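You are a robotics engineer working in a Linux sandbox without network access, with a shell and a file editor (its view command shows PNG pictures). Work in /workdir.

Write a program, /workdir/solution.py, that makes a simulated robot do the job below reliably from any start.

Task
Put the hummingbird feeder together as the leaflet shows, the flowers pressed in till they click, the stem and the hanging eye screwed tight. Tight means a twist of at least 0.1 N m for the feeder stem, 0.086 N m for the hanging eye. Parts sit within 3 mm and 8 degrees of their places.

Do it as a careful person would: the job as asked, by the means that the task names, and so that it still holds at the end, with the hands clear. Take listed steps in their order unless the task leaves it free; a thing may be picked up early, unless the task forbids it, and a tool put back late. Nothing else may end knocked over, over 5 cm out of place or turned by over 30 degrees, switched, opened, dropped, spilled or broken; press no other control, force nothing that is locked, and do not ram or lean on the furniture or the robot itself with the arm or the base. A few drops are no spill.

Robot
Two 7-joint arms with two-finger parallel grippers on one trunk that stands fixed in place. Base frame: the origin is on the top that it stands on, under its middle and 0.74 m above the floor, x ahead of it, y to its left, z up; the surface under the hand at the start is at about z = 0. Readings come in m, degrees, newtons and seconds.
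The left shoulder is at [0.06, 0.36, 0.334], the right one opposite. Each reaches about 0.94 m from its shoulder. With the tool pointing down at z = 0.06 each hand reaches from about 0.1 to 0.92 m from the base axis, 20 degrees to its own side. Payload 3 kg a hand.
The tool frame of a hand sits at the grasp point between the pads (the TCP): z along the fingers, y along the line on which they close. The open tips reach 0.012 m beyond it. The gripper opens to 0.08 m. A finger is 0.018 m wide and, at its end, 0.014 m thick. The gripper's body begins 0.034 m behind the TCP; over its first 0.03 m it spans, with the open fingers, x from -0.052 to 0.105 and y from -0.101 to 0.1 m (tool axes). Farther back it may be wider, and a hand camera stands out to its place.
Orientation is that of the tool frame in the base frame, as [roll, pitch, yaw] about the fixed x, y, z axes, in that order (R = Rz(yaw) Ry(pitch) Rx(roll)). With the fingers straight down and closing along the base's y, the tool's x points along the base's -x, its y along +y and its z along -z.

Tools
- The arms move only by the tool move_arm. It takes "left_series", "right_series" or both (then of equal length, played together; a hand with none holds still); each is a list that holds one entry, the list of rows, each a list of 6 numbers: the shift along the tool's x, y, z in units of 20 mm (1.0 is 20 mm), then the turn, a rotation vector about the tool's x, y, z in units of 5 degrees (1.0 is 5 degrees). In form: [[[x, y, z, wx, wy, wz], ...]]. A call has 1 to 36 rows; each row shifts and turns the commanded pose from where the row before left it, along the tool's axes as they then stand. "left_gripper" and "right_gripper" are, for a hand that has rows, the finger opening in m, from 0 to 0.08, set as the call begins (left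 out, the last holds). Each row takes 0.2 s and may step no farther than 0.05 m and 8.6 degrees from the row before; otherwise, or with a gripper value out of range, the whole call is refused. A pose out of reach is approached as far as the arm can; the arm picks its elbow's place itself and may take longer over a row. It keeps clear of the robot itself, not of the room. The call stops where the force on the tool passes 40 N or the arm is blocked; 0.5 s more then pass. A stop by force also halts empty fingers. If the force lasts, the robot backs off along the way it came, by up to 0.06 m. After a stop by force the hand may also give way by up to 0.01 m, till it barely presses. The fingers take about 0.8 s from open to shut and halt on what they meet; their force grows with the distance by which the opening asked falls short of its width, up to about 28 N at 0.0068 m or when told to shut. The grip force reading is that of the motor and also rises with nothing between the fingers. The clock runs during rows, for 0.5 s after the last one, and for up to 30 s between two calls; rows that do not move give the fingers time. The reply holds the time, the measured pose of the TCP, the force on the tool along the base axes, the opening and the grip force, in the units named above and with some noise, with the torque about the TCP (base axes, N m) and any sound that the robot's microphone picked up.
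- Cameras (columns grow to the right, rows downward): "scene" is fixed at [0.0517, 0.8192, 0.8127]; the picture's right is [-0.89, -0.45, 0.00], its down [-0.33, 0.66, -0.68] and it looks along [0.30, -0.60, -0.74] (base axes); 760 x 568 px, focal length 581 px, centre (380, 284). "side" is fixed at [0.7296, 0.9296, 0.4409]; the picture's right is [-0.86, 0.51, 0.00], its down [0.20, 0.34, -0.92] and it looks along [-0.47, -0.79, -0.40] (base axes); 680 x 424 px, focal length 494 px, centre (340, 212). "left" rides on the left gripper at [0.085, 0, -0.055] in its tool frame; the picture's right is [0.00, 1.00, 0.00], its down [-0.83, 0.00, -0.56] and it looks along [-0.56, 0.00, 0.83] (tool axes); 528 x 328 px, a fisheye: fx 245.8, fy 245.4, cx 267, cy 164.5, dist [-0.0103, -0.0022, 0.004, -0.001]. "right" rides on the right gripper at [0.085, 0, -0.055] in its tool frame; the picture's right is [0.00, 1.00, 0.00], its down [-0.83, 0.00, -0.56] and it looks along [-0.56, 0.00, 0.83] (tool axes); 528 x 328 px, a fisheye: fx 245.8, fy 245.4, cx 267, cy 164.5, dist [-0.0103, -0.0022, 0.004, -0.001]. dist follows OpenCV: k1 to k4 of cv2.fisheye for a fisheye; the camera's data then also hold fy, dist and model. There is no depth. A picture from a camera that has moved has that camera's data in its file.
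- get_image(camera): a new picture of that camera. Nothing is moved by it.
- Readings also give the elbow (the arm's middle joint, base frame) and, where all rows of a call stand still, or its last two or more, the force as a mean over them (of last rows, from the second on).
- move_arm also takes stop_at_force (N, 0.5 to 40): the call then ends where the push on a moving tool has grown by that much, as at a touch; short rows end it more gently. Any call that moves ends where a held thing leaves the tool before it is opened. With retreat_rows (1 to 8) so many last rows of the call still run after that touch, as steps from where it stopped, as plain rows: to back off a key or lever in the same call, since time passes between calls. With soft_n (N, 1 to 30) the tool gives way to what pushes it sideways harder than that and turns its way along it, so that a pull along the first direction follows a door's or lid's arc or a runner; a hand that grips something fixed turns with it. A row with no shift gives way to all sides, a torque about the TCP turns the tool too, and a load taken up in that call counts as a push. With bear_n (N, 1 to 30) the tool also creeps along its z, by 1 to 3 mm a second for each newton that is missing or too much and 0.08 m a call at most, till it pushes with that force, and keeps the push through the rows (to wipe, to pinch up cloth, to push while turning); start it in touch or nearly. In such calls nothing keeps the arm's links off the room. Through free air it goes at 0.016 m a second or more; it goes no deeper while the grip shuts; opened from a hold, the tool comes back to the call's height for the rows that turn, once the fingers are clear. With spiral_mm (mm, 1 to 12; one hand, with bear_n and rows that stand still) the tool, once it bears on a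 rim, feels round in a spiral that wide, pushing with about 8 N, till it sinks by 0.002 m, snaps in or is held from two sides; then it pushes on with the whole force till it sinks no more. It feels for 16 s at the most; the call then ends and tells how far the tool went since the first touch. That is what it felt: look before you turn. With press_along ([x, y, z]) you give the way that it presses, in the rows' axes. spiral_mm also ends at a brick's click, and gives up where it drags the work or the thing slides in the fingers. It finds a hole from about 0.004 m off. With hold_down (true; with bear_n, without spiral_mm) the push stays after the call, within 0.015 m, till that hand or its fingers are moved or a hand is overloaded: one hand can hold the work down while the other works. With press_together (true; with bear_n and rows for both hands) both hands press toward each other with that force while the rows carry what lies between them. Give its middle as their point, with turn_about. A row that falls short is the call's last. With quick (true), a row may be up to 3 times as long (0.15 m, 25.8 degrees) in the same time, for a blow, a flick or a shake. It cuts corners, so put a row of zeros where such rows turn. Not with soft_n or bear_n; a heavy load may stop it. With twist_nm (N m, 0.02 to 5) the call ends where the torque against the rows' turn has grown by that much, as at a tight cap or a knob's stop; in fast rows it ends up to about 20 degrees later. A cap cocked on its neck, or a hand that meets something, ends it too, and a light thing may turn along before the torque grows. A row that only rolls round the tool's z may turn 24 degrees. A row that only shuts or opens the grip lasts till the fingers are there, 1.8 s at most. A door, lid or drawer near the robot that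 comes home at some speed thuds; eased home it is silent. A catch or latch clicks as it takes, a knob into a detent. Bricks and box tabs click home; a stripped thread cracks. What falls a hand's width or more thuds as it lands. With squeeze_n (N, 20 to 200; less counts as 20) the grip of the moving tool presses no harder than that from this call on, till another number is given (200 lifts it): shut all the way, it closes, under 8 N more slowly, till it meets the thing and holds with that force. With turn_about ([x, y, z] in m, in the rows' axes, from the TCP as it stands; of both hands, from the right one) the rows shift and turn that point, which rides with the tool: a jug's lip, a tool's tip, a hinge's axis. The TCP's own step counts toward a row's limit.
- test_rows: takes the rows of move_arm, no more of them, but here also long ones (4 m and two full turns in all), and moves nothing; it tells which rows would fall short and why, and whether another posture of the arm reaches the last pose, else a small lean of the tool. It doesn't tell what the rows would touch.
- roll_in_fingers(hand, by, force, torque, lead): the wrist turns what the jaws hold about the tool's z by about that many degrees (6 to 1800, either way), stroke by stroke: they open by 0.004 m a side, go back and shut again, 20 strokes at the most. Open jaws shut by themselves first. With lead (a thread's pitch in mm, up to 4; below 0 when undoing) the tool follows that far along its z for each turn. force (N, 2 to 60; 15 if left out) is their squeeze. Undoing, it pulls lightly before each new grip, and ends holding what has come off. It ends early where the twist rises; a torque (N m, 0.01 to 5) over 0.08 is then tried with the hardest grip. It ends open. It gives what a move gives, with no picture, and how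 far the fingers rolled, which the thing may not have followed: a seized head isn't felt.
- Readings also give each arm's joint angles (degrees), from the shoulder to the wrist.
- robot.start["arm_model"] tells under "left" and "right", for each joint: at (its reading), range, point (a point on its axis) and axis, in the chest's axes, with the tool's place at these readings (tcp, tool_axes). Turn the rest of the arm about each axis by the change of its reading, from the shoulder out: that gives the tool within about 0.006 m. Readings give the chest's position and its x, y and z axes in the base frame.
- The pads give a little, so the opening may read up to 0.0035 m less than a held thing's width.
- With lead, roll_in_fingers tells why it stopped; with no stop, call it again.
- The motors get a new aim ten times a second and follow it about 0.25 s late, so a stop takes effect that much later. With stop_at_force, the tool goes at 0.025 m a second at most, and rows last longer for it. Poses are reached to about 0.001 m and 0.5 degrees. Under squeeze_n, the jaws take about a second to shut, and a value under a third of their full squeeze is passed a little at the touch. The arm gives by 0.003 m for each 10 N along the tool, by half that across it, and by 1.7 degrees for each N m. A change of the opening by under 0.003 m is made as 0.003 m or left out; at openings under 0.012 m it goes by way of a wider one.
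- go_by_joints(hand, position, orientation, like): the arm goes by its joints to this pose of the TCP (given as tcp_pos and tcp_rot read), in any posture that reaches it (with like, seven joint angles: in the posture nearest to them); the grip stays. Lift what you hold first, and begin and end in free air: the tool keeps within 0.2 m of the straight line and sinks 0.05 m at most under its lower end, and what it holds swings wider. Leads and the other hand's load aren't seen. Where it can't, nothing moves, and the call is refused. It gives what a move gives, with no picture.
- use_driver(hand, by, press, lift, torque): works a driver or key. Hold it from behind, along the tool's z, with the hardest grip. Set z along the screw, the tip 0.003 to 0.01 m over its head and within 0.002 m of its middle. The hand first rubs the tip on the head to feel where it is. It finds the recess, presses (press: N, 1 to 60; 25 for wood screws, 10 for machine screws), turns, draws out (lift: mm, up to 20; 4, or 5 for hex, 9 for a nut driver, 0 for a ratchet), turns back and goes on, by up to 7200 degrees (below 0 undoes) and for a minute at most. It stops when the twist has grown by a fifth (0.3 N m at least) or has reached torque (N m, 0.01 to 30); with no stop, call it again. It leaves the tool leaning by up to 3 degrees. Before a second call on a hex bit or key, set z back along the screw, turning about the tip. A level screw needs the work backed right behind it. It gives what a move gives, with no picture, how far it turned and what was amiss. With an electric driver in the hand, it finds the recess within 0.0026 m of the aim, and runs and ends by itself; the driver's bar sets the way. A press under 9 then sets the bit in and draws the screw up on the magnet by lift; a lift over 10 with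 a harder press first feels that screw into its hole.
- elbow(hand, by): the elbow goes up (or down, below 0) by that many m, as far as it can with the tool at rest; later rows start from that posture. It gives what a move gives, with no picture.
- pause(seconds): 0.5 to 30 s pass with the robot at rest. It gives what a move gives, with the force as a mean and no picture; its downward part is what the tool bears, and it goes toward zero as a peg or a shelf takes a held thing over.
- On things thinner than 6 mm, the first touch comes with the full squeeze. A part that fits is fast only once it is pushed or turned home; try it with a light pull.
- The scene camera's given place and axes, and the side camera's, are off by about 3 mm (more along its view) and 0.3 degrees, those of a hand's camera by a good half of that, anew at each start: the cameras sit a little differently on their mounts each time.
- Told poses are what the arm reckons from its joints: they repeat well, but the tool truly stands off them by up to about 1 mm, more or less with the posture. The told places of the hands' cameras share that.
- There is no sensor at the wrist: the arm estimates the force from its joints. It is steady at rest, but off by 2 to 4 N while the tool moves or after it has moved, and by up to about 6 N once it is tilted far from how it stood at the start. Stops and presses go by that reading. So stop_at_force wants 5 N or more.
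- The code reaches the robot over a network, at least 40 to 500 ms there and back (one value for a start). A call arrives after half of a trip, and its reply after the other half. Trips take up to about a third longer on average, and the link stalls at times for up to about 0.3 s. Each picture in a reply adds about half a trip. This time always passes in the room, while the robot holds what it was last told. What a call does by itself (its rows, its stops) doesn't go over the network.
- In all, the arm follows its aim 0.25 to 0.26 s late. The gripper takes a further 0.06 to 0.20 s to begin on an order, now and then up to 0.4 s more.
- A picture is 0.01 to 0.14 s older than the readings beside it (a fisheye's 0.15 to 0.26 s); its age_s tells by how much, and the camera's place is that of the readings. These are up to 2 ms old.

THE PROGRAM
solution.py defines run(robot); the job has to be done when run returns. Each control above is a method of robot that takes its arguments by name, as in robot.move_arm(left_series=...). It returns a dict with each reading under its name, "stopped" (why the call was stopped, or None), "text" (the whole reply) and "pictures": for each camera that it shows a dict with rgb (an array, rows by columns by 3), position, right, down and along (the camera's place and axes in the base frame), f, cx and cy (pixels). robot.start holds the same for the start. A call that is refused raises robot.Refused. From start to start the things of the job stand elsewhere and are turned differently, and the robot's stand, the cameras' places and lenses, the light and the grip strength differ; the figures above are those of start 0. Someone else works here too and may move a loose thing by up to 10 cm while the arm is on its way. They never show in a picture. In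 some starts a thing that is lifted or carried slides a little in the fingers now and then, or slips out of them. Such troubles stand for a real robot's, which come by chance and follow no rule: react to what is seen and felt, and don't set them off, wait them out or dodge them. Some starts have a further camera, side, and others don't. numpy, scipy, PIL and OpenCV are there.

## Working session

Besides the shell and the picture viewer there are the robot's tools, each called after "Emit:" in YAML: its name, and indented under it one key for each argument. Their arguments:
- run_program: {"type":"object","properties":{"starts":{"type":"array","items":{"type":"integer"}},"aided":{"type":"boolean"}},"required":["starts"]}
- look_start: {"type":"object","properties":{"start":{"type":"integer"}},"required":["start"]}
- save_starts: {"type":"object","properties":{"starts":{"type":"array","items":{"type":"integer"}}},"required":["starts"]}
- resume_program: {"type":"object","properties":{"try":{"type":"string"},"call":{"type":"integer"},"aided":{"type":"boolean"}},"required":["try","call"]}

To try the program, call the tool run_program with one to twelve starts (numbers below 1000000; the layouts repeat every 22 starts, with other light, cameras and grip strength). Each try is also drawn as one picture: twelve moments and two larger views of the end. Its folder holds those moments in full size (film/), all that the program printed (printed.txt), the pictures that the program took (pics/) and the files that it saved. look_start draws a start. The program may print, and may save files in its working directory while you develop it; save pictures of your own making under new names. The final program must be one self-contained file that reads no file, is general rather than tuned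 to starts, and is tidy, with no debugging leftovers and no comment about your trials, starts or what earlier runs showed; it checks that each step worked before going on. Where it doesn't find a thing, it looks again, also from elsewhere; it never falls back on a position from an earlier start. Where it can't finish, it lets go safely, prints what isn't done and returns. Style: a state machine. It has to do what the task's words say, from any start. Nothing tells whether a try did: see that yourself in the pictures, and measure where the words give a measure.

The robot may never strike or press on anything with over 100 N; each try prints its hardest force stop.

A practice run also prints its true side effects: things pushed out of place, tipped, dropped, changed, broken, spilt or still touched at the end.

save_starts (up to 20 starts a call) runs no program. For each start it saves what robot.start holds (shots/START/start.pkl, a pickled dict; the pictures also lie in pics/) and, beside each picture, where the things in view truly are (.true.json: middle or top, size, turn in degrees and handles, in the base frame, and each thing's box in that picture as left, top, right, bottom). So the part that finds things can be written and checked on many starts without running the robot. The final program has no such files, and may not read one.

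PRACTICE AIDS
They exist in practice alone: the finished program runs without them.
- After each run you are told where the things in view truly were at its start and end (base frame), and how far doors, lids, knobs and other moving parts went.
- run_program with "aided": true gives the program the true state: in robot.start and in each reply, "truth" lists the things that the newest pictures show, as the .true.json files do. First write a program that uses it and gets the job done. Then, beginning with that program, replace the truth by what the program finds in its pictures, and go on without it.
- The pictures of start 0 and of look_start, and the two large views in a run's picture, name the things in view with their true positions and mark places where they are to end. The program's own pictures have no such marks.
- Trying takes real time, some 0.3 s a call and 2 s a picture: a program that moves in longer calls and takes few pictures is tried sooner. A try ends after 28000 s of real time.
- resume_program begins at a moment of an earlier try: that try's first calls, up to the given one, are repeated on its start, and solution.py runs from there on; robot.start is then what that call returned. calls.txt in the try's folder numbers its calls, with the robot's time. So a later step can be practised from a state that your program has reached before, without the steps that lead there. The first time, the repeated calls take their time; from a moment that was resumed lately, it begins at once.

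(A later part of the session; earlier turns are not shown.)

```bash
cd /workdir; cat src/e_room.py src/f_plan.py; cat tmp/z_dev.py tmp/lib.py tmp/build.sh
```

```text
# --------------------------------------------------------------------------------------------
# The room: what stands where, and how much space the robot has
# --------------------------------------------------------------------------------------------

WIDE_OPEN = 0.08
HORIZON = 0.05

FOOT = Shape("pale", [Solid([(x, s * y, z) for s in (-1, 1) for x, y, z in (
    (72, 30, 0), (50, 62, 0), (0, 85, 0), (-110, 97, 0), (-155, 70, 0), (-155, 70, 15),
    (-110, 97, 15), (-110, 60, 85), (72, 25, 60), (40, 60, 60), (0, 75, 60), (55, 22, 142),
    (22, 55, 142), (-22, 55, 142), (-55, 22, 142))])], spacing=50)
MAST = Shape("dark", [lathe([(52, 0), (52, 48)], 12), box((-90, 55), (-35, 35), (48, 105)),
                      Solid(np.concatenate([circle(20, 100, 8), circle(20, 900, 8, (-148, 0))]))],
             spacing=50)
FIXTURES = [(MAST, np.eye(4)), *((FOOT, shift(SHOULDER[0], y)) for y in (-0.36, 0.36))]

# Balls (x, y, z, radius in mm) that cover each link of the right arm, in the link's frame.
LINK_BALLS = [
    [(0, 0, -170, 60), (0, 0, -120, 62), (0, -30, -55, 62), (0, -70, 0, 62), (0, -20, 0, 62)],
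    [(0, 0, 30, 62), (0, 0, 70, 62), (0, -60, 30, 60), (0, -120, 0, 62), (0, -170, 0, 62)],
    [(0, 0, -100, 62), (20, 10, -50, 58), (82, 60, 0, 56), (82, 20, 0, 56)],
    [(0, 0, 20, 56), (0, 0, 60, 56), (-45, 30, 30, 56), (-82, 60, 0, 58), (-82, 100, 0, 60)],
    [(0, 0, -220, 60), (0, 50, -180, 50), (0, 80, -140, 36), (0, 85, -105, 36), (0, 88, -65, 38),
     (0, 72, 0, 58), (0, 45, 0, 58)],
    [(0, 0, 0, 52), (45, 0, 0, 50), (88, 30, 0, 52), (88, -10, 0, 50)],
    [(0, 0, 70, 50), (0, 58, 82, 32), (0, -58, 82, 32)]]
BALL_LINK = np.repeat(np.arange(7), [len(balls) for balls in LINK_BALLS])
ARM_BALLS = {"right": np.concatenate(LINK_BALLS) * MM}
ARM_BALLS["left"] = ARM_BALLS["right"] @ MIRROR

PALM_BODY = Shape("pale", [Solid([(s * x, t * y, z) for s in (-1, 1) for t in (-1, 1) for x, y, z in
                                  ((20, 98, -34), (23, 102, -40), (31, 102, -100))])], spacing=50)
PALM = Shape("pale", [
    *PALM_BODY.solids, box((-54, -25), (-17, 17), (-82, -44)), box((75, 112), (-17, 17), (-85, -47)),
    Solid([(x, y, z) for y in (-8, 8) for x, z in ((28, -98), (28, -80), (80, -78), (80, -60))]),
    lathe([(45, -150), (45, -100)], 12)], spacing=9)
PALM_BALLS = np.array([*((0, y, -54, 28) for y in range(-80, 81, 20)),
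                       *((0, y, -78, 36) for y in range(-72, 73, 24)),
                       (-38, 0, -63, 28), (93, 0, -66, 30), (52, 0, -80, 17)]) * MM
FINGER = Shape("dark", [
    box((-9, 9), (0, 14), (-7, 12)),
    Solid([(x, y, z) for x in (-10, 10) for y, z in ((3, -7), (16, -7), (3, -34), (27, -34))])],
    spacing=3.5)
FINGER_SHADOW = Shape("dark", [Solid([(x, y, z) for x in (-11, 12) for y, z in (
    (-0.3, -36), (-0.3, 12.5), (15, 12.5), (29, -36))])], spacing=50)
FINGER_BALLS = np.array([(0, 7, 2, 14), (0, 13, -20, 18)]) * MM


def finger_poses(opening):
    return [turn(2, a) @ shift(y=opening / 2) for a in (0, 180)]


def hand_shapes(T, opening):
    return [(PALM, T), *((FINGER, T @ F) for F in finger_poses(opening))]


def as_balls(points, radius):
    return np.column_stack([points, np.full(len(points), radius)])


def carried(T, balls):
    """The balls where this pose, or each of a stack of poses, puts them."""
    centres = apply(T, balls[:, :3])
    return np.concatenate([centres, np.broadcast_to(balls[:, 3:], centres.shape[:-1] + (1,))], -1)


@lru_cache
def hand_skin(opening):
    """Points all over the hand; those of the palm carry a margin."""
    return np.concatenate([as_balls(PALM.cloud, 3 * MM),
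                           *(as_balls(apply(F, FINGER.cloud), 0) for F in finger_poses(opening))])


def robot_balls(hand, joints, opening, load=None):
    """The balls of the arm, and those of the hand with its load (shape, pose in the tool)."""
    frames = link_frames(hand, joints)
    arm = [carried(frames[..., link, :, :], ARM_BALLS[hand][BALL_LINK == link])
           for link in range(7)]
    balls = [PALM_BALLS, *(carried(F, FINGER_BALLS) for F in finger_poses(opening))]
    if load:
        balls.append(as_balls(apply(load[1], thinned(load[0].cloud, 0.02)), 8 * MM))
    return np.concatenate(arm, axis=-2), carried(frames[..., 7, :, :], np.concatenate(balls))


def ball_gap(a, b):
    """The least gap between two sets of balls."""
    square_sum = (np.sum(a[..., :3] ** 2, axis=-1)[..., :, None]
                  + np.sum(b[..., :3] ** 2, axis=-1)[..., None, :])
    apart = np.sqrt(np.maximum(square_sum - 2 * a[..., :3] @ np.swapaxes(b[..., :3], -1, -2), 0))
    return (apart - a[..., :, None, 3] - b[..., None, :, 3]).min(axis=(-1, -2))


def shape_gap(balls, obstacles):
    """The least gap between the balls and any of the (shape, pose) pairs, up to the horizon."""
    centres, radii = balls[..., :3].reshape(-1, 3), balls[..., 3].reshape(-1)
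    gap = np.full(len(radii), HORIZON)
    low, high = centres.min(axis=0), centres.max(axis=0)
    reach = HORIZON + radii.max()
    for shape, T in obstacles:
        corners = apply(T, shape.corners)
        start, end = corners.min(axis=0) - reach, corners.max(axis=0) + reach
        if (start < high).all() and (end > low).all():
            near = np.flatnonzero(((centres > start) & (centres < end)).all(axis=1))
            if len(near):
                gap[near] = np.minimum(
                    gap[near], shape.distance(apply(inv(T), centres[near])) - radii[near])
    return gap.reshape(balls.shape[:-1]).min(axis=-1)


class Space:
    """The obstacles that one arm has to keep clear of."""

    def __init__(self, hand, obstacles, wall, other_arm, other_hand):
        self.hand, self.obstacles, self.wall = hand, list(obstacles), wall
        self.other_arm, self.other_hand = other_arm, list(other_hand)

    def room_gap(self, balls, more=()):
        level = np.minimum(balls[..., 2], self.wall - balls[..., 0]) - balls[..., 3]
        return np.minimum(level.min(axis=-1),
                          shape_gap(balls, FIXTURES + self.obstacles + self.other_hand + list(more)))

    def hand_gap(self, poses, opening, more=()):
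        """The space round the hand itself, to about a millimetre."""
        return self.room_gap(carried(np.asarray(poses), hand_skin(opening)), more)

    def arm_gap(self, joints, opening, load=None, whole=True):
        """The space round the arm, roughly; unless whole, the hand may come close to things."""
        arm, hand = robot_balls(self.hand, joints, opening, load)
        moving, wrist = arm[..., BALL_LINK >= 2, :], arm[..., BALL_LINK >= 5, :]
        both = np.concatenate([moving, hand], axis=-2)
        return np.min([self.room_gap(both) if whole else self.room_gap(moving) - 0.01,
                       ball_gap(both, self.other_arm) - 0.01,
                       ball_gap(hand, arm[..., BALL_LINK <= 4, :]),
                       ball_gap(wrist, arm[..., BALL_LINK <= 1, :])], axis=0)

    def crowding(self, joints):
        """A cost for postures that bring the arm near the other one."""
        arm, hand = robot_balls(self.hand, joints, WIDE_OPEN)
        return 12 * np.maximum(0.12 - ball_gap(np.concatenate([arm, hand], axis=-2),
                                               self.other_arm), 0)


# --------------------------------------------------------------------------------------------
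# Postures and ways
# --------------------------------------------------------------------------------------------

TRAVEL_GAP = 0.02


def between(A, B, step=0.02, turn_step=8.0):
    """The poses along the straight way from A to B, without A."""
    distance, degrees = gap_between(A, B)
    count = int(max(distance / step, degrees / turn_step)) + 1
    return [blend(A, B, k / count) for k in range(1, count + 1)]


def posture_cost(joints):
    """Low for postures that are far from the joints' limits and from a flip of the wrist."""
    return (0.002 * np.maximum(25 - joint_margin(joints), 0) ** 2
            + 0.003 * np.maximum(20 - joints[..., 5], 0) ** 2
            + 0.006 * np.abs(joints[..., 2]) + 0.003 * np.abs(joints[..., 4])
            + 0.02 * np.maximum(np.abs(joints[..., 4]) - 100, 0)
            + 0.01 * np.maximum(np.abs(joints[..., 0]) - 90, 0))


class Reach:
    """The posture in which the arm starts on a straight way, and what it costs."""

    def __init__(self, joints, cost):
        self.joints, self.cost = joints, cost


def find_reach(space, now, start, ends, opening, load=None, extra_cost=None, least=0.004):
    """A posture at the start pose, in free air, from which the tool can go straight through the
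    end poses. None if there is none."""
    options = postures(space.hand, start)
    if not len(options):
        return None
    cost = posture_cost(options) + 0.003 * np.abs(options - now).max(axis=1)
    if extra_cost:
        cost += extra_cost(options)
    order = np.argsort(cost)[:60]
    options, cost = options[order], cost[order]
    gap = space.arm_gap(options, opening, load)
    crowding = space.crowding(np.linspace(options, (options + now) / 2, 3)).max(axis=0)
    cost += np.where(gap > least, 20 * np.maximum(0.03 - gap, 0) + crowding, np.inf)
    poses = [T for A, B in zip([start] + ends, ends) for T in between(A, B, 0.03, 15)]
    for _ in range(4):
        best = np.argmin(cost)
        if np.isinf(cost[best]):
            break
        if not poses:
            return Reach(options[best], cost[best])
        track = follow(space.hand, options[best], poses)
        if track is not None and space.arm_gap(track, opening, whole=False).min() > 0.004:
            return Reach(options[best], cost[best] + posture_cost(track).max())
        cost[np.abs(options - options[best]).max(axis=1) < 15] = np.inf
    return None


def find_route(space, start, goal, opening, load=None, refused=()):
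    """Postures that lead from start to goal in free air, the goal last, without the legs that
    the robot has refused. None if there are none."""
    hand, random = space.hand, np.random.default_rng(0)
    ends = np.array([start, goal])
    end_gaps = space.arm_gap(ends, opening, load)

    def free(a, b):
        count = int(np.abs(b - a).max() / 2.5) + 2
        steps = np.linspace(a, b, count)
        near = np.abs(steps[:, None] - ends).max(axis=2)
        needed = np.minimum(TRAVEL_GAP, (end_gaps - 0.003 + 0.001 * near).min(axis=1))
        return not is_refused(a, b) and all(
            (space.arm_gap(steps[k::4], opening, load) > needed[k::4]).all()
            for k in (2, 0, 1, 3) if k < count)

    def is_refused(a, b):
        return any(np.abs(leg - pair).max() < 15 for leg in refused for pair in ([a, b], [b, a]))

    def raised(joints):
        T = tool_pose(hand, joints)
        track = follow(hand, joints, [moved(T, UP * z) for z in np.arange(0.03, 0.31, 0.03)])
        return [] if track is None else [q for q in track[2::3] if elbow_is_up(q)]

    if free(start, goal):
        return [goal]
    trees = [[[end]] + [[end, q] for q in raised(end) if free(end, q)] for end in ends]
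    pairs = sorted(((a, b) for a in trees[0] for b in trees[1]), key=lambda p: len(p[0] + p[1]))
    way = next((a + b[::-1] for a, b in pairs if free(a[-1], b[-1])), None)
    for attempt in range(300):
        if way:
            break
        side = attempt % 2
        aim = np.clip((start + goal) / 2 + random.normal(0, 25 + attempt / 6, 7),
                      JOINT_RANGE[:, 0] + 10, JOINT_RANGE[:, 1] - 10)
        branch = min(trees[side], key=lambda path: np.linalg.norm(path[-1] - aim))
        aim = branch[-1] + (aim - branch[-1]) * min(1, 40 / np.abs(aim - branch[-1]).max())
        if elbow_is_up(aim) and aim[5] > 0 and free(branch[-1], aim):
            trees[side].append(branch + [aim])
            other = min(trees[1 - side], key=lambda path: np.linalg.norm(path[-1] - aim))
            if free(aim, other[-1]):
                way = (branch + [aim] + other[::-1])[::1 - 2 * side]
    if not way:
        return None
    route, at = [], 0
    while at < len(way) - 1:
        at = next((k for k in range(len(way) - 1, at + 1, -1) if free(way[at], way[k])), at + 1)
        route.append(way[at])
    return route


def short_legs(hand, start, goal):
    """Cuts a move of the joints into legs on which the tool strays little from a straight line."""
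    points = tool_pose(hand, np.linspace(start, goal, 11))[:, :3, 3]
    stray = np.linalg.norm(points - np.linspace(points[0], points[-1], 11), axis=1).max()
    if stray < 0.12 and min(points[0, 2], points[-1, 2]) - points[:, 2].min() < 0.03:
        return [goal]
    middle = (start + goal) / 2
    return short_legs(hand, start, middle) + short_legs(hand, middle, goal)


def viewing_pose(point, distance, yaw, slant):
    """The tool pose whose camera sees the point from that far, on a line that leans from the
    vertical by slant and runs along yaw. The tool stays nearer to upright than that line."""
    off_centre = np.clip(0.5 * (slant - CAMERA_SLANT), -14, 14)
    R = turn(2, yaw) @ turn(1, CAMERA_SLANT + off_centre - slant) @ DOWN
    line = (turn(2, yaw) @ turn(1, -slant))[:3, 2]
    return moved(R, point + distance * line - apply(R, CAMERA_MOUNT[:3, 3]))


def find_view(space, now, point, choices, screens, penalty=None, extra_cost=None):
    """A posture from which the camera sees the point past the screens (shape, pose). The choices
    are (distance, slant, cost); penalty rates the camera's place."""
    options = []
    for distance, slant, cost in choices:
        for yaw in range(0, 360, 20):
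            T = viewing_pose(point, distance, yaw, slant)
            eye = apply(T, CAMERA_MOUNT[:3, 3])
            options.append((cost + (penalty(eye) if penalty else 0), T, eye))
    best = None
    for cost, T, eye in sorted(options, key=lambda option: option[0]):
        if np.isinf(cost) or (best and cost + 0.3 > best.cost):
            break
        sight = as_balls(np.linspace(eye, point, 50), 0.0)
        clear = min(shape_gap(sight, FIXTURES + screens), ball_gap(sight, space.other_arm))
        if clear < 0 or space.room_gap(carried(T, PALM_BALLS)) < TRAVEL_GAP:
            continue
        cost += 60 * max(0.012 - clear, 0)
        reach = find_reach(space, now, T, [], WIDE_OPEN, None, extra_cost, least=0.015)
        if reach and (best is None or reach.cost + cost < best.cost):
            best = Reach(reach.joints, reach.cost + cost)
    return best


# ---- dev harness
import pickle, time, io, base64, zlib, traceback, os
np.set_printoptions(precision=2, suppress=True, linewidth=200)
NAMED = {k: v for k, v in list(globals().items()) if isinstance(v, (Shape, Part))}
for _p in (PERCHES, FLOWERS, COVERS, STEMS, GUARDS, BEADS, MOATS, EYES):
    NAMED.update({f"{_p.name}#{i}": g for i, g in enumerate(_p.grips)})
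NAMED.update({f"step{i}": s for i, s in enumerate(STEPS)}); NAMED.update({f"state{s.name}": s for s in State})
CLASSES = {k: v for k, v in list(globals().items()) if isinstance(v, type) and v.__module__ == Job.__module__}
NAMED.update(CLASSES)
IDS = {id(v): k for k, v in NAMED.items()}
class _P(pickle.Pickler):
    def persistent_id(self, o):
        if DEV.get("robot") is not None and o is DEV["robot"]: return "robot"
        if id(o) in IDS: return IDS[id(o)]
        if isinstance(o, View): return ("view", dict(o.__dict__, rgb=o.rgb.astype(np.uint8), cues={}))
        if isinstance(o, dict) and "pictures" in o and o["pictures"]: return ("dict", {k: v for k, v in o.items() if k != "pictures"})
class _U(pickle.Unpickler):
    def persistent_load(self, k):
        if k == "robot": return DEV.get("robot")
        if isinstance(k, tuple):
            if k[0] == "dict": return k[1]
            v = View.__new__(View); v.__dict__.update(k[1]); v.rgb = v.rgb.astype(np.float32); return v
        return NAMED[k]
def dumps(o): f = io.BytesIO(); _P(f).dump(o); return f.getvalue()
def loads(b): return _U(io.BytesIO(b)).load()
DEV = dict(n=0, t=0, job=None)
def log(*a):
    if DEV.get("robot") is None: return print(*a)
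    with open("log.txt", "a") as f: print(f"[{DEV['n']} {DEV['t']:.0f}s]", *a, file=f)
def keep(tag, o):
    if DEV.get("robot") is None: return
    with open("events.pkl", "ab") as f: pickle.dump((DEV["n"], tag, dumps(o)), f)
_call = Arms.call
def _logged(self, control, **kw):
    try: r = _call(self, control, **kw)
    except Setback as e:
        log("REFUSED", e, kw.get("hand"), self.joints(kw["hand"]) if "hand" in kw else "", np.round(kw.get("like", 0))); raise
    DEV["n"] += 1; DEV["t"] = r.get("t", DEV["t"])
    if r.get("truth"): DEV["truth"] = r["truth"]
    if control != "get_image":
        h = kw.get("hand") or next((x for x in HANDS if x + "_series" in kw), None)
        opts = {k: (round(v, 4) if isinstance(v, float) else v) for k, v in kw.items() if k not in ("hand", "position", "orientation", "like") and "series" not in k}
        extra = {k: v for k, v in r.items() if k not in ("t", "text", "pictures", "truth", "stopped") and "joints allow" not in k and not any(k.endswith(e) for e in ("tcp_pos", "tcp_rot", "ft_force", "wrist_torque", "finger_gap", "gripper_force", "joint angles", "elbow", "mean force")) and not k.startswith("chest")}
        with open("moves.txt", "a") as f:
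            print(DEV["n"], control, h or "", opts, *((np.array(r[h + "_tcp_pos"]) * 1000, "F", np.array(r[h + "_ft_force"]), "M", np.array(r[h + "_wrist_torque"]), "gap %.1f" % (r[h + "_finger_gap"] * 1000), r[h + "_gripper_force"]) if h else ()), (r["stopped"] or "")[:70], extra or "", file=f)
        with open("texts.txt", "a") as f: print(DEV["n"], r.get("text"), file=f)
    return r
Arms.call = _logged
_refine = refine
def refine(fits, views, blockers=(), *a, **k):
    r = _refine(fits, views, blockers, *a, **k)
    job = DEV["job"]
    if job and job.state.name in ("ALIGN", "CHECK", "FETCH", "HAND_OVER", "INSERT", "START_THREAD", "SCREW", "RELEASE") and fits[0].stiffness[0, 0] != 1 / (8 * MM):
        log("  fit", *(f"| {IDS.get(id(f.shape))} d{f.drift()[:3] * 1000} r{np.degrees(f.drift()[3:])} sup{f.supports} n{f.counts}" for f in fits))
        keep("fit", (fits, views, blockers))
    return r
def _wrap(name):
    inner = getattr(Job, name)
    def method(self):
        keep("state " + name, self); c = time.process_time()
        try:
            nxt = inner(self)
        except Exception as e:
            DEV.setdefault("setbacks", []).append(f"{DEV['n']} {name}: {e}")
            log(name.upper(), "SETBACK", e, "" if isinstance(e, Setback) else traceback.format_exc()); raise
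        log(name.upper(), "->", nxt.name, (self.thing.part.name, self.thing.centre.round(3), "tilt %.0f" % angle(self.thing.T[:3, 2], UP)) if name == "inspect" and self.thing else (self.hand if name == "fetch" else ""), "cpu %.0f" % (time.process_time() - c))
        return nxt
    setattr(Job, name, method)
def instrument():
    for s in State:
        if hasattr(Job, s.name.lower()): _wrap(s.name.lower())
_survey = World.survey
def _survey2(self, views, *a, **k):
    keep("survey", views); r = _survey(self, views, *a, **k)
    log("  survey", [(t.part.name[-6:], *(t.centre[:2] * 1000).round().astype(int).tolist()) for t in self.loose]); return r
World.survey = _survey2
SNAP = None
def run(robot):
    DEV["robot"] = robot; instrument()
    if SNAP:
        DEV["n"] = SNAP[0]; job = loads(zlib.decompress(base64.b64decode(SNAP[1]))); job.arms.readings.update(robot.start)
    else:
        job = Job(robot)
    DEV["job"] = job
    try:
        job.run()
    except Exception:
        log(traceback.format_exc()); print(traceback.format_exc()[-400:])
    keep("state end", job)
    print("seated", len(job.world.seated), "t %.0f" % DEV["t"], "cpu %.0f" % time.process_time(), DEV.get("setbacks"))

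_play = Arms.play
def _play2(self, hand, poses, opening=None, **o):
    ok = _play(self, hand, poses, opening, **o)
    if ok and DEV.get("robot") is not None:
        D = self.tool(hand) @ inv(poses[-1])
        with open("moves.txt", "a") as f: print("      off aim", (self.tool(hand)[:3, 3] - poses[-1][:3, 3]) * 1000, np.degrees(rotvec(D[:3, :3])), file=f)
    return ok
Arms.play = _play2
import glob,pickle,time,sys,json
for _f in sorted(glob.glob('/workdir/src/[a-y]_*.py')): exec(compile(open(_f).read(),_f,'exec'))
from PIL import Image
np.set_printoptions(precision=3,suppress=True,linewidth=200)
def save(rows,name='/workdir/tmp/v.png'):
    R=[]
    for r in rows:
        h=max(i.shape[0] for i in r); R.append(np.hstack([np.pad(i,((0,h-i.shape[0]),(0,2),(0,0))) for i in r]))
    w=max(r.shape[1] for r in R)
    Image.fromarray(np.vstack([np.pad(r,((0,2),(0,w-r.shape[1]),(0,0))) for r in R])).save(name)
def grid(ims,cols,name='/workdir/tmp/v.png'): save([ims[i:i+cols] for i in range(0,len(ims),cols)],name)
def overlay(view,shape,T,size=300,half=None,blockers=(),text='',cue=None):
    rows=contour_rows(shape,T,view,blockers,2)
    c=view.project(apply(T,shape.middle))
    uv=view.project(rows[:,:3])
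    if half is None: half=max(np.abs(uv-c).max()+6,12) if len(uv) else 60
    s=size/(2*half); M=np.array([[s,0,size/2-s*c[0]],[0,s,size/2-s*c[1]]])
    src=(255*(view.rgb/255)**0.8) if cue is None else np.dstack([view.cue(cue)*255]*3)
    im=cv2.warpAffine(src.astype(np.uint8),M,(size,size),flags=cv2.INTER_CUBIC)
    for p,r in zip(uv,rows):
        q=(M@[*p,1]*16).round().astype(int)
        cv2.circle(im,tuple(q),14,(0,255,0) if r[7]>0.3 and abs(r[6])<1 else (0,80,255),-1,cv2.LINE_AA,4)
    cv2.putText(im,text,(2,12),0,0.42,(255,255,255),1)
    return im
def start(n): return pickle.load(open(f'/workdir/shots/{n}/start.pkl','rb'))
def data(name): 
    D=pickle.load(open(f'/workdir/runs/{name}/shots.pkl','rb')); return D

def mkview(s):
    h=s['hand'];o=HANDS[h=='left'];T=s['pose'][h]
    bl=[(PALM_BODY,T)]+[(FINGER_SHADOW,T@F) for F in finger_poses(s['gap'][h])]+hand_shapes(s['pose'][o],s['gap'][o])+FIXTURES
    return View(s['pic'],T@s['mount'],bl,np.concatenate([robot_balls(k,s['q'][k],0.08)[0] for k in HANDS]))
exec(open('/workdir/tmp/z_dev.py').read())
def events(name):
    f=open(f'/workdir/runs/{name}/events.pkl','rb'); E=[]
    try:
        while True: E.append(pickle.load(f))
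    except EOFError: return E
def state(name,n,tag='state'):
    return loads(next(b for k,t,b in events(name) if k==n and tag in t and t.startswith('state')))
def showfits(name,calls,size=220,cols=6):
    ims=[]
    for k,t,b in events(name):
        if t=='fit' and k in calls:
            fits,views,bl=loads(b)
            for f in fits:
                for v in views[:2]: ims.append(overlay(v,f.shape,f.T,size,blockers=list(bl)+[(o.shape,o.T) for o in fits if o is not f],text=str(k)))
    grid(ims,cols)
exec(open('/workdir/tmp/fake.py').read())
def survey_views(name):
    """the views of the first survey, rebuilt from the saved pictures"""
    E=events(name); return loads(next(b for k,t,b in E if t=='survey'))
def pic_view(name,file,job):
    def cam(f):
        j=json.load(open(f'/workdir/runs/{name}/pics/{f}.json')); return j,pose(j['position'],np.array([j['right'],j['down'],j['along']]).T)
    h=file.split('_')[1]; first=state(name,0); j0,C0=cam('000_'+h); j,C=cam(file)
    T=C@inv(C0)@first.arms.tool(h); T=pose(T[:3,3],Rotation.from_matrix(T[:3,:3]).as_matrix())
    j['rgb']=np.array(Image.open(f'/workdir/runs/{name}/pics/{file}.png').convert('RGB'))
    return View(j,T@job.arms.mount[h],[(PALM_BODY,T),*FIXTURES,*((FINGER_SHADOW,T@F) for F in finger_poses(0.08))])
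def hand_pics(name): return [f[:-4] for f in sorted(os.listdir(f'/workdir/runs/{name}/pics')) if f.endswith(('left.png','right.png')) and not f.startswith('000')]
#!/bin/bash
# usage: build.sh [extra files] -> solution.py ; SNAP="try call" embeds the state saved at that call
cd /workdir; cat src/[a-y]_*.py "$@" > solution.py
if [ -n "$SNAP" ]; then python - $SNAP >> solution.py <<'PY'
import sys,pickle,zlib,base64
f=open(f'/workdir/runs/{sys.argv[1]}/events.pkl','rb'); got=None
try:
    while True:
        n,tag,b=pickle.load(f)
        if n==int(sys.argv[2]) and tag.startswith('state') and (len(sys.argv)<4 or sys.argv[3] in tag) and got is None: got=(tag,b)
except EOFError: pass
print('SNAP =',(int(sys.argv[2]),base64.b64encode(zlib.compress(got[1])).decode())); print(got[0],file=sys.stderr)
PY
fi
python -m py_compile solution.py && wc -l solution.py
```

```bash
cd /workdir; cat src/d_vision.py; cat tmp/worlds.py tmp/t20.py tmp/fake.py tmp/s1.py; tail -20 tmp/o1; tail -5 tmp/o2
```

```text
# --------------------------------------------------------------------------------------------
# Pictures, colour cues and the fit of a shape to its contours
# --------------------------------------------------------------------------------------------

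def ramp(value, low, high):
    return np.clip((value - low) / (high - low), 0, 1)


def sample(image, uv):
    flat = uv.reshape(-1, uv.shape[-2], 2).astype(np.float32)
    out = cv2.remap(image, flat, None, cv2.INTER_LINEAR, borderMode=cv2.BORDER_REPLICATE)
    return out.reshape(uv.shape[:-1] + image.shape[2:])


class View:
    """A picture, the pose of its camera (x right, y down, z ahead) and what blocks its sight."""

    def __init__(self, picture, camera, blockers=(), balls=np.zeros((0, 4))):
        self.rgb = np.asarray(picture["rgb"], np.float32)
        self.size = np.array(self.rgb.shape[1::-1])
        self.camera = camera
        self.focal = np.array([picture["f"], picture.get("fy", picture["f"])])
        self.centre = np.array([picture["cx"], picture["cy"]])
        self.dist = np.asarray(picture["dist"])
        self.blockers, self.balls = list(blockers), balls
        self.cues = {}

    @property
    def eye(self):
        return self.camera[:3, 3]

    def bent(self, theta):
        t2, k = np.minimum(theta, 1.6) ** 2, self.dist
        return theta * (1 + t2 * (k[0] + t2 * (k[1] + t2 * (k[2] + t2 * k[3]))))

    def project(self, points):
        p = (points - self.eye) @ self.camera[:3, :3]
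        r = np.maximum(np.hypot(p[..., 0], p[..., 1]), 1e-9)
        return self.centre + self.focal * p[..., :2] * (
            self.bent(np.arctan2(r, p[..., 2])) / r)[..., None]

    def rays(self, uv):
        p = (np.asarray(uv, float) - self.centre) / self.focal
        r = np.maximum(np.linalg.norm(p, axis=-1, keepdims=True), 1e-9)
        table = np.linspace(0, 1.5, 600)
        theta = np.interp(r, self.bent(table), table)
        return np.concatenate([p / r * np.sin(theta), np.cos(theta)], -1) @ self.camera[:3, :3].T

    def on_level(self, uv, z):
        rays = self.rays(uv)
        return self.eye + rays * ((z - self.eye[2]) / np.minimum(rays[..., 2:], -1e-3))

    def inside(self, uv, border=3):
        ok = np.all((uv > border) & (uv < self.size - 1 - border), axis=-1)
        return ok & (np.linalg.norm((uv - self.centre) / self.focal, axis=-1) < 1.04)

    def unblocked(self, points, blockers=()):
        """Which of the points the robot and these (shape, pose) pairs leave in sight."""
        blockers = self.blockers + list(blockers)
        bounds = [(*apply(T, shape.middle), shape.radius) for shape, T in blockers]
        balls = np.concatenate([np.reshape(bounds, (-1, 4)), self.balls])
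        rays, centres = points - self.eye, balls[:, :3] - self.eye
        lengths, dots = np.sum(rays ** 2, axis=1), centres @ rays.T
        t = np.clip(dots / lengths, 0, 1)
        met = (np.sum(centres ** 2, axis=1) - balls[:, 3] ** 2)[:, None] < t * (2 * dots - t * lengths)
        free = ~met[len(blockers):].any(axis=0)
        for (shape, T), near in zip(blockers, met):
            near = near & free
            if near.any():
                free[near] = shape.entry(apply(inv(T), self.eye), rays[near] @ T[:3, :3]) > 1
        return free

    def seen(self, points, blockers=()):
        seen = self.inside(self.project(points))
        seen[seen] = self.unblocked(points[seen], blockers)
        return seen

    def open_to_table(self, blockers=()):
        """A picture that is 1 where the sight down to the table is free, else 0."""
        grid = np.stack(np.meshgrid(*(np.arange(1, n, 3.0) for n in self.size)), axis=-1)
        free = self.seen(self.on_level(grid.reshape(-1, 2), MM), blockers).reshape(grid.shape[:2])
        free = cv2.erode(free.astype(np.float32), np.ones((3, 3)))
        return cv2.resize(free, tuple(self.size), interpolation=cv2.INTER_NEAREST)

    def shifted(self, by):
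        view = copy.copy(self)
        view.camera = moved(self.camera, by)
        return view

    def cue(self, name):
        """How much each pixel looks like this colour, from 0 to 1."""
        if not self.cues:
            self.cues.update(colour_cues(self.rgb))
        return self.cues[name]


def colour_cues(rgb):
    """The colour cast is taken from the wooden top, whose shades lie along warm = amber."""
    r, g, b = np.moveaxis(np.log(cv2.GaussianBlur(rgb, (0, 0), 0.7) + 10), 2, 0)
    warm, amber = r - g, g - b
    wood = (warm > 0.15) & (warm < 0.6) & (amber > 0.1) & (amber < 0.6) & (g > 3.9)
    cast = np.median((warm - amber)[wood]) if wood.mean() > 0.05 else 0.0
    lean = warm - amber - cast
    level = np.percentile(warm[wood] + amber[wood], 70) / 2 if wood.mean() > 0.05 else 0.32
    not_green = ramp(warm, -0.07, 0.07)
    cues = {
        "red": ramp(lean, 0.2, 0.6) * ramp(warm, 0.2, 0.4),
        "yellow": ramp(-lean, 0.2, 0.5) * not_green,
        "brass": np.maximum(ramp(-lean, 0.15, 0.4), ramp(amber - level, 0.12, 0.32)) * not_green,
        "teal": ramp(-warm, 0.1, 0.4) * ramp(-amber, -0.12, 0.02),
        "green": ramp(-warm, 0.0, 0.25) * ramp(amber, 0.0, 0.12),
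        "pale": ramp(level - (np.abs(warm) + np.abs(amber)) / 2, 0.2 * level, 0.6 * level)
        * ramp(g, 3.8, 4.3),
        "wood": ramp(-np.abs(lean), -0.25, -0.15) * ramp(warm + amber, 0.7 * level, 1.2 * level),
        "dark": -1.4 * np.maximum(np.maximum(r, g), b)}
    return {name: image.astype(np.float32) for name, image in cues.items()}


def measure_edges(view, cue, points, outward, reach):
    """Looks across each contour point for the step where the cue ends. Gives the step's offset
    (pixels, outward), its weight (0 where there is none) and the pixels to a metre."""
    uv = view.project(points)
    normal = view.project(points + 1e-4 * outward) - uv
    scale = np.linalg.norm(normal, axis=1)
    normal /= scale[:, None]
    steps = np.arange(-reach - 2.5, reach + 2.6, 0.5)
    profile = sample(view.cue(cue), uv[:, None] + steps[:, None] * normal[:, None])
    kernel = np.array([1, 1, 1, 1, 0.6, 0, -0.6, -1, -1, -1, -1]) / 4.6
    drop = ndimage.correlate1d(profile, kernel, axis=1)[:, 5:-5]
    steps = steps[5:-5]
    best = np.argmax(np.minimum(drop, 0.9) * np.exp(-0.35 * (steps / reach) ** 2) + 0.05 * drop, 1)
    weight = ramp(drop[np.arange(len(best)), best], 0.15, 0.45)
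    offset = steps[best]
    if reach <= 3:
        fine = np.arange(-2.5, 2.6, 0.25)
        for _ in range(2):
            colour = sample(view.rgb, uv[:, None] + (offset[:, None] + fine)[..., None]
                            * normal[:, None])
            change = np.linalg.norm(colour - colour[:, -3:].mean(axis=1, keepdims=True), axis=2)
            change = np.maximum.accumulate(change[:, ::-1], axis=1)
            contrast = np.maximum(change[:, -2], 1e-3)
            share = np.minimum(change / contrast[:, None], 1)
            offset = offset + np.clip(share.sum(axis=1) * 0.25 - 2.625, -1, 1)
        weight = weight * ramp(contrast, 8, 30)
    return offset, weight, scale / 1e-4


class Fit:
    """A shape, a guess at its pose, and how well the pictures bear it out. The pose is expected
    within sigma of the first guess: mm along, then degrees about, the given axes."""

    def __init__(self, shape, T, sigma=(20, 20, 20, 40, 40, 40), axes=np.eye(3), pivot=None):
        self.shape, self.T, self.guess = shape, T, T
        self.pivot = shape.middle if pivot is None else pivot
        self.stiffness = np.kron(np.eye(2), axes.T) / np.concatenate(
            [np.multiply(sigma[:3], MM), np.radians(sigma[3:])])[:, None]
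        self.support, self.supports, self.counts = 0.0, [], []
        self.score, self.purities = -np.inf, []

    def merit(self):
        return self.support * np.sum(self.counts)

    def drift(self):
        return np.concatenate([apply(self.T, self.pivot) - apply(self.guess, self.pivot),
                               rotvec(self.T[:3, :3] @ self.guess[:3, :3].T)])

    def advance(self, step):
        pivot = apply(self.T, self.pivot)
        self.T = pose(pivot) @ nudge(step) @ pose(-pivot) @ self.T


def contour_rows(shape, T, view, blockers, reach):
    """Every visible contour point as a row: the point, its outward direction, the offset, weight
    and scale of its edge, and whether it belongs to a hole."""
    rows = [np.zeros((0, 10))]
    for cue, points, outward in shape.contours(apply(inv(T), view.eye)):
        points, outward = apply(T, points), outward @ T[:3, :3].T
        seen = view.seen(points, blockers)
        if seen.any():
            points, outward = points[seen], outward[seen]
            rows.append(np.column_stack([points, outward,
                                         *measure_edges(view, cue, points, outward, reach),
                                         np.full(len(points), cue == "dark")]))
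    return np.concatenate(rows)


def refine(fits, views, blockers=(), reaches=(7, 7, 5, 3, 3, 2, 2), slack=0.5):
    """Moves the poses till their contours lie on the edges in the pictures. The poses hold for
    the first view; the other cameras may be about slack mm off where they are thought to be.
    Blur may widen all outlines, and all holes, by a part of a pixel; that is estimated too."""
    first_view = 8 * len(fits)
    offsets = np.zeros((len(views), 3))
    stiffness = block_diag(*(block_diag(fit.stiffness, np.eye(2) / 0.3) for fit in fits),
                           np.eye(3) / 1e-6, np.eye(3 * len(views) - 3) / (slack * MM))
    prior = stiffness.T @ stiffness
    for reach in reaches:
        blocks = []
        for f, fit in enumerate(fits):
            others = list(blockers) + [(other.shape, other.T) for other in fits if other is not fit]
            for v, view in enumerate(views):
                rows = contour_rows(fit.shape, fit.T, view.shifted(offsets[v]), others, reach)
                push, hole = rows[:, 3:6] * rows[:, 8:9], rows[:, 9:]
                J = np.zeros((len(rows), len(prior)))
                J[:, 8 * f:8 * f + 8] = np.hstack(
                    [push, np.cross(rows[:, :3] - apply(fit.T, fit.pivot), push), hole, 1 - hole])
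                J[:, first_view + 3 * v:first_view + 3 * v + 3] = -push
                blocks.append(np.hstack([J, rows[:, 6:8], np.tile((f, v), (len(rows), 1))]))
        rows = np.concatenate(blocks)
        J, (offset, weight, of_fit, of_view) = rows[:, :-4], rows[:, -4:].T
        away = np.concatenate([*(np.append(fit.drift(), (0, 0)) for fit in fits), offsets.ravel()])
        step = np.zeros(len(prior))
        for _ in range(4):
            w = weight / (1 + ((offset - J @ step) / (0.25 * reach)) ** 2) / (0.4 * reach) ** 2
            step = np.linalg.solve(J.T @ (J * w[:, None]) + prior, J.T @ (w * offset) - prior @ away)
        offsets += step[first_view:].reshape(-1, 3)
        good = (weight > 0.3) & (np.abs(offset - J @ step) < 1.0)
        for f, fit in enumerate(fits):
            fit.advance(step[8 * f:8 * f + 6])
            own = [(of_fit == f) & (of_view == v) for v in range(len(views))]
            fit.counts = np.array([good[rows].sum() for rows in own])
            fit.supports = fit.counts / (np.sum(own, axis=1) + 3)
            fit.support = fit.counts.sum() / (np.sum(own) + 3)
    return fits[0]


# --------------------------------------------------------------------------------------------
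# The fingers in their own camera: they tell where that camera sits on its mount
# --------------------------------------------------------------------------------------------

CAMERA_SLANT = 34.25
CAMERA_MOUNT = shift(0.085, 0, -0.055) @ turn(1, -CAMERA_SLANT) @ turn(2, 90)
PAD_NEAR, PAD_FAR, PAD_BACK, PAD_TIP, PAD_THICK = 10.95, -8.05, -5.72, 7.88, 8.0


class Pads:
    """The edges of the dark finger pads that stand out in the hand's own picture."""

    middle = np.zeros(3)

    def __init__(self, opening):
        inner = opening / MM / 2
        outer = inner + PAD_THICK
        front = loop_edges([(PAD_NEAR, outer, PAD_BACK), (PAD_NEAR, outer, PAD_TIP),
                            (PAD_NEAR, inner + 1, PAD_TIP)], (1, 0, 0), closed=False)
        back = loop_edges([(PAD_FAR, inner + 1, PAD_BACK), (PAD_FAR, outer, PAD_BACK),
                           (PAD_NEAR, outer, PAD_BACK)], (0, 0, -1), closed=False)
        edges = np.concatenate([front, back])
        self.edges = np.concatenate([edges, edges * (1, -1, 1)])

    def contours(self, eye):
        p, t, side, _ = np.moveaxis(self.edges, 1, 0)
        out = unit(np.cross(t, p - eye))
        return [("dark", p, out * np.sign(np.sum(out * side, axis=1))[:, None])]


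def calibrate_camera(picture, opening):
    """The camera's pose in the tool frame, from a picture of the fingers."""
    view, pads = View(picture, CAMERA_MOUNT), Pads(opening)
    fits = [Fit(pads, np.eye(4), (2, 2, 2, 0.15, 0.15, 0.15)) for _ in range(9)]
    for fit, (up, across) in zip(fits, product((-3, 0, 3), repeat=2)):
        fit.T = pose(apply(CAMERA_MOUNT, np.array([across, up, 0]) * MM) - CAMERA_MOUNT[:3, 3])
        refine([fit], [view])
    return inv(max(fits, key=lambda fit: fit.support).T) @ CAMERA_MOUNT
KIND=dict(perch=PERCHES,flower=FLOWERS,eye=EYES,cover=COVERS,guard=GUARDS,bead=BEADS,moat=MOATS,stem=STEMS)
BB=dict(perch=(13.4,0,17.9),flower=(0,0,12),eye=(0,0,19.3),cover=(0,0,11),guard=(0,0,24),bead=(0,0,9),moat=(0,0,15),stem=(0,0,75))
def truths(n):
    T={}
    for m in (n,n+22):
        for f in glob.glob(f'/workdir/shots/{m}/pics/*.true.json'):
            for t in json.load(open(f))['things']:
                if not any(u['name']==t['name'] and np.linalg.norm(np.subtract(u['centre'],t['centre']))<0.01 for u in T.values()): T[len(T)]=t
    return list(T.values())
def world(n,seed=0):
    w=World(); rs=np.random.default_rng(seed); ts=truths(n); by={t['name'].split()[-1]:t for t in ts}
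    flat=lambda t:pose([*t['centre'][:2],0])@turn(2,t['yaw'])
    w.basin=flat(by['basin']); w.block=flat(by['stem'])@shift(0.037,-0.073)@turn(2,90)
    if 'leaflet' in by: w.leaflet=flat(by['leaflet'])@turn(2,90)@shift(-0.0965)
    else: w.leaflet=pose([0.67-0.0965+(0.09 if n==14 else 0),by['stem']['centre'][1]+0.23,0])
    ys=[t['centre'][1] for t in ts if t['name'].split()[-1] in KIND]; mid=(min(ys)+max(ys))/2; w.ends=(min(mid-0.64,-0.46),max(mid+0.64,0.45))
    for t in ts:
        k=t['name'].split()[-1]; a=t['tilt']
        if k not in KIND: continue
        R=np.eye(4)
        if k=='perch': R=turn(1,36) if a==36 else turn(1,-25)@turn(0,90) if a==90 else turn(1,23)@turn(0,180) if a==157 else turn(1,-a)
        if k=='eye': R=turn(0,90)
        c=np.array(t['centre'])
        if k=='flower' and a>4:
            R=turn(2,rs.uniform(0,360))@turn(1,a)
            if a<90:
                u=(inv(w.block)@[*c,1])[:2]; d=np.abs(u)-(0.1,0.14); v=np.zeros(3); v[np.argmax(d)]=-np.sign(u[np.argmax(d)]); R=turn(2,heading(w.block[:3,:3]@v)-t['yaw'])@turn(1,a)
        T=pose(c)@turn(2,t['yaw'])@R@pose(-np.array(BB[k])*MM)
        w.loose.append(Thing((KIND[k],),w.rested(KIND[k],T)))
    return w
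def job_for(n,seed=0):
    j=faked(state('010_start4',25,'choose')); j.world=j.rig.world=world(n,seed); j.rig.shunned={h:[] for h in HANDS}
    for h in HANDS: j.arms.robot.q[h]=j.rig.parking[h].joints.copy()
    j.arms.pause(); j.arms.aim={h:j.arms.tool(h) for h in HANDS}
    return j
COL=dict(red=(220,40,40),yellow=(240,220,40),brass=(190,140,40),teal=(40,180,200),green=(40,140,70),pale=(215,215,215),dark=(70,70,70))
def topview(bodies,c,half=0.16,size=300,text='',side=None):
    im=np.full((size,size,3),120,np.uint8)
    items=sorted(((apply(T,s.corners),shape.cue) for shape,T in bodies for s in shape.bodies),key=lambda p:p[0][:,2].max())
    for p,cue in items:
        uv=np.c_[-(p[:,1]-c[1]),-(p[:,0]-c[0])]*size/(2*half)+size/2
        h=cv2.convexHull((uv*16).astype(np.int32)); cv2.fillConvexPoly(im,h,COL[cue],cv2.LINE_AA,4); cv2.polylines(im,[h],True,(0,0,0),1,cv2.LINE_AA,4)
    cv2.putText(im,text,(2,12),0,0.45,(0,0,255),1); return im
exec(open('tmp/lib.py').read()); exec(open('tmp/worlds.py').read())
def seat(j,th,place=None):
    st=j.step; w=j.world; w.loose.remove(th); th.T=w.base(st)@w.free_places(st)[0]; w.seated.append(th)
for n in map(int,sys.argv[1:]):
    j=job_for(n); w=j.world; out=[]; t0=time.time()
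    while j.steps_left:
        ths=[t for t in w.loose if t.part is j.step.part]
        if not ths: out.append('missing '+j.step.part.name); w.loose.append(Thing((j.step.part,),np.eye(4))); seat(j,w.loose[-1]); continue
        th=min(ths,key=lambda t:np.linalg.norm(t.centre-w.basin[:3,3])); t=time.time(); p=plan_fetch(j.rig,j.step,th); t=time.time()-t
        tag='%s(%.2f,%.2f t%.0f)'%(th.part.name.split()[-1],*th.centre[:2],angle(th.T[:3,2],UP))
        if p is None: out.append(tag+' NONE')
        elif p.onward is not plan_seat or p.cost>5 or t>8: out.append(tag+' %s %s %.1f %.0fs'%(p.onward.__name__[5:9],p.hand[0],p.cost,t))
        seat(j,th)
    print(n,'; '.join(out),'| %.0fs'%(time.time()-t0),flush=True)
class Fake:
    """kinematics-only stand-in for the robot"""
    class Refused(Exception): pass
    def __init__(s,readings):
        s.q={h:np.array(readings[h+'_joint angles'],float) for h in HANDS}; s.gap={h:readings[h+'_finger_gap'] for h in HANDS}; s.t=0; s.pic=start(0)['pictures']; s.width={h:0 for h in HANDS}
    def reply(s,**k):
        r=dict(t=s.t,stopped=None,text='',pictures={},**k)
        for h in HANDS:
            T=tool_pose(h,s.q[h]); r.update({h+'_tcp_pos':T[:3,3].tolist(),h+'_tcp_rot':roll_pitch_yaw(T),h+'_ft_force':[0,0,0],h+'_wrist_torque':[0,0,0],h+'_finger_gap':s.gap[h],h+'_gripper_force':0,h+'_joint angles':s.q[h].tolist()})
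        return r
    def pause(s,seconds): s.t+=seconds; return s.reply()
    def get_image(s,camera): return dict(pictures=s.pic)
    def go_by_joints(s,hand,position,orientation,like): s.t+=0.8+np.abs(s.q[hand]-like).max()/40; s.q[hand]=np.array(like); return s.reply()
    def move_arm(s,**k):
        for h in HANDS:
            if h+'_series' in k:
                T=tool_pose(h,s.q[h]); P=[]; rows=k[h+'_series'][0]; assert len(rows)<=36
                for r in rows:
                    r=np.array(r); T=T@nudge(np.r_[r[:3]*0.02,np.radians(r[3:]*5)]); P.append(T)
                tr=follow(h,s.q[h],P); s.t+=0.5+0.2*len(rows)
                if tr is None: print('FAKE: cannot follow',h,s.q[h].round())
                else: s.q[h]=tr[-1]
                if h+'_gripper' in k: s.gap[h]=max(k[h+'_gripper'],s.width[h])
        return s.reply()
def faked(job):
    job.arms.robot=Fake(job.arms.readings); Arms.call=_call; return job
exec(open('tmp/lib.py').read())
showfits(sys.argv[1],list(map(int,sys.argv[2:])) or range(99999),size=300,cols=4)
6 flower(0.21,-0.08 t123) meet l 6.1 9s; eye(0.49,0.27 t90) meet r 7.6 0s | 20s
7 flower(0.19,-0.20 t0) seat l 5.2 1s; eye(0.36,0.53 t90) meet l 8.7 1s | 11s
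8 flower(0.40,-0.24 t52) NONE; eye(0.42,0.32 t90) meet r 7.0 0s | 17s
9 flower(0.22,-0.14 t35) layi l 4.2 1s; flower(0.18,-0.24 t0) seat l 5.1 2s; eye(0.47,0.26 t90) layi l 6.9 1s | 13s
10 perch(0.53,-0.19 t36) layi l 4.4 1s; perch(0.19,-0.46 t36) layi r 23.0 1s; perch(0.25,-0.55 t36) layi r 6.1 1s; eye(0.47,0.00 t90) meet r 7.2 1s | 16s
17 eye(0.28,0.50 t90) meet l 7.5 1s | 12s
18 perch(0.53,-0.15 t36) layi r 3.7 1s; eye(0.43,-0.09 t90) layi l 7.1 1s | 13s
19 perch(0.10,-0.20 t36) layi l 5.6 0s; perch(0.19,-0.44 t36) NONE; flower(0.46,-0.13 t123) meet l 6.8 8s; eye(0.39,0.48 t90) meet l 6.4 1s | 17s
20 perch(0.18,-0.16 t36) layi l 5.3 1s; perch(0.51,0.00 t36) layi r 5.8 1s; flower(0.29,-0.30 t0) layi l 6.2 6s; eye(0.47,0.72 t90) meet l 8.3 0s | 26s
21 flower(0.41,0.07 t123) meet r 7.0 10s; eye(0.33,0.62 t90) meet l 7.2 1s | 18s
12 perch(0.18,-0.38 t36) seat r 22.1 1s; perch(0.47,-0.51 t90) meet r 7.6 2s; perch(0.12,-0.46 t36) layi r 6.5 0s; flower(0.22,-0.55 t52) layi r 18.3 1s; eye(0.42,0.17 t90) meet r 6.9 0s | 13s
13 perch(0.52,-0.19 t36) layi l 4.5 0s; perch(0.50,-0.28 t90) meet r 7.9 2s; perch(0.32,-0.45 t90) layi r 7.2 8s; flower(0.47,-0.44 t123) meet r 7.8 9s; eye(0.57,0.27 t90) layi l 7.3 1s | 29s
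14 perch(0.40,-0.60 t157) meet r 6.7 1s; flower(0.58,-0.53 t123) meet r 7.0 9s; eye(0.19,0.32 t90) layi r 9.5 1s | 20s
15 perch(0.29,-0.31 t36) seat l 5.1 0s; flower(0.21,-0.25 t0) seat l 5.5 2s; eye(0.52,0.30 t90) meet l 7.4 1s | 15s
16 perch(0.55,-0.17 t36) layi r 4.6 1s; perch(0.07,-0.20 t36) seat r 5.3 0s; flower(0.41,0.10 t123) meet l 6.6 9s; eye(0.36,0.49 t90) meet l 8.3 0s | 20s
```

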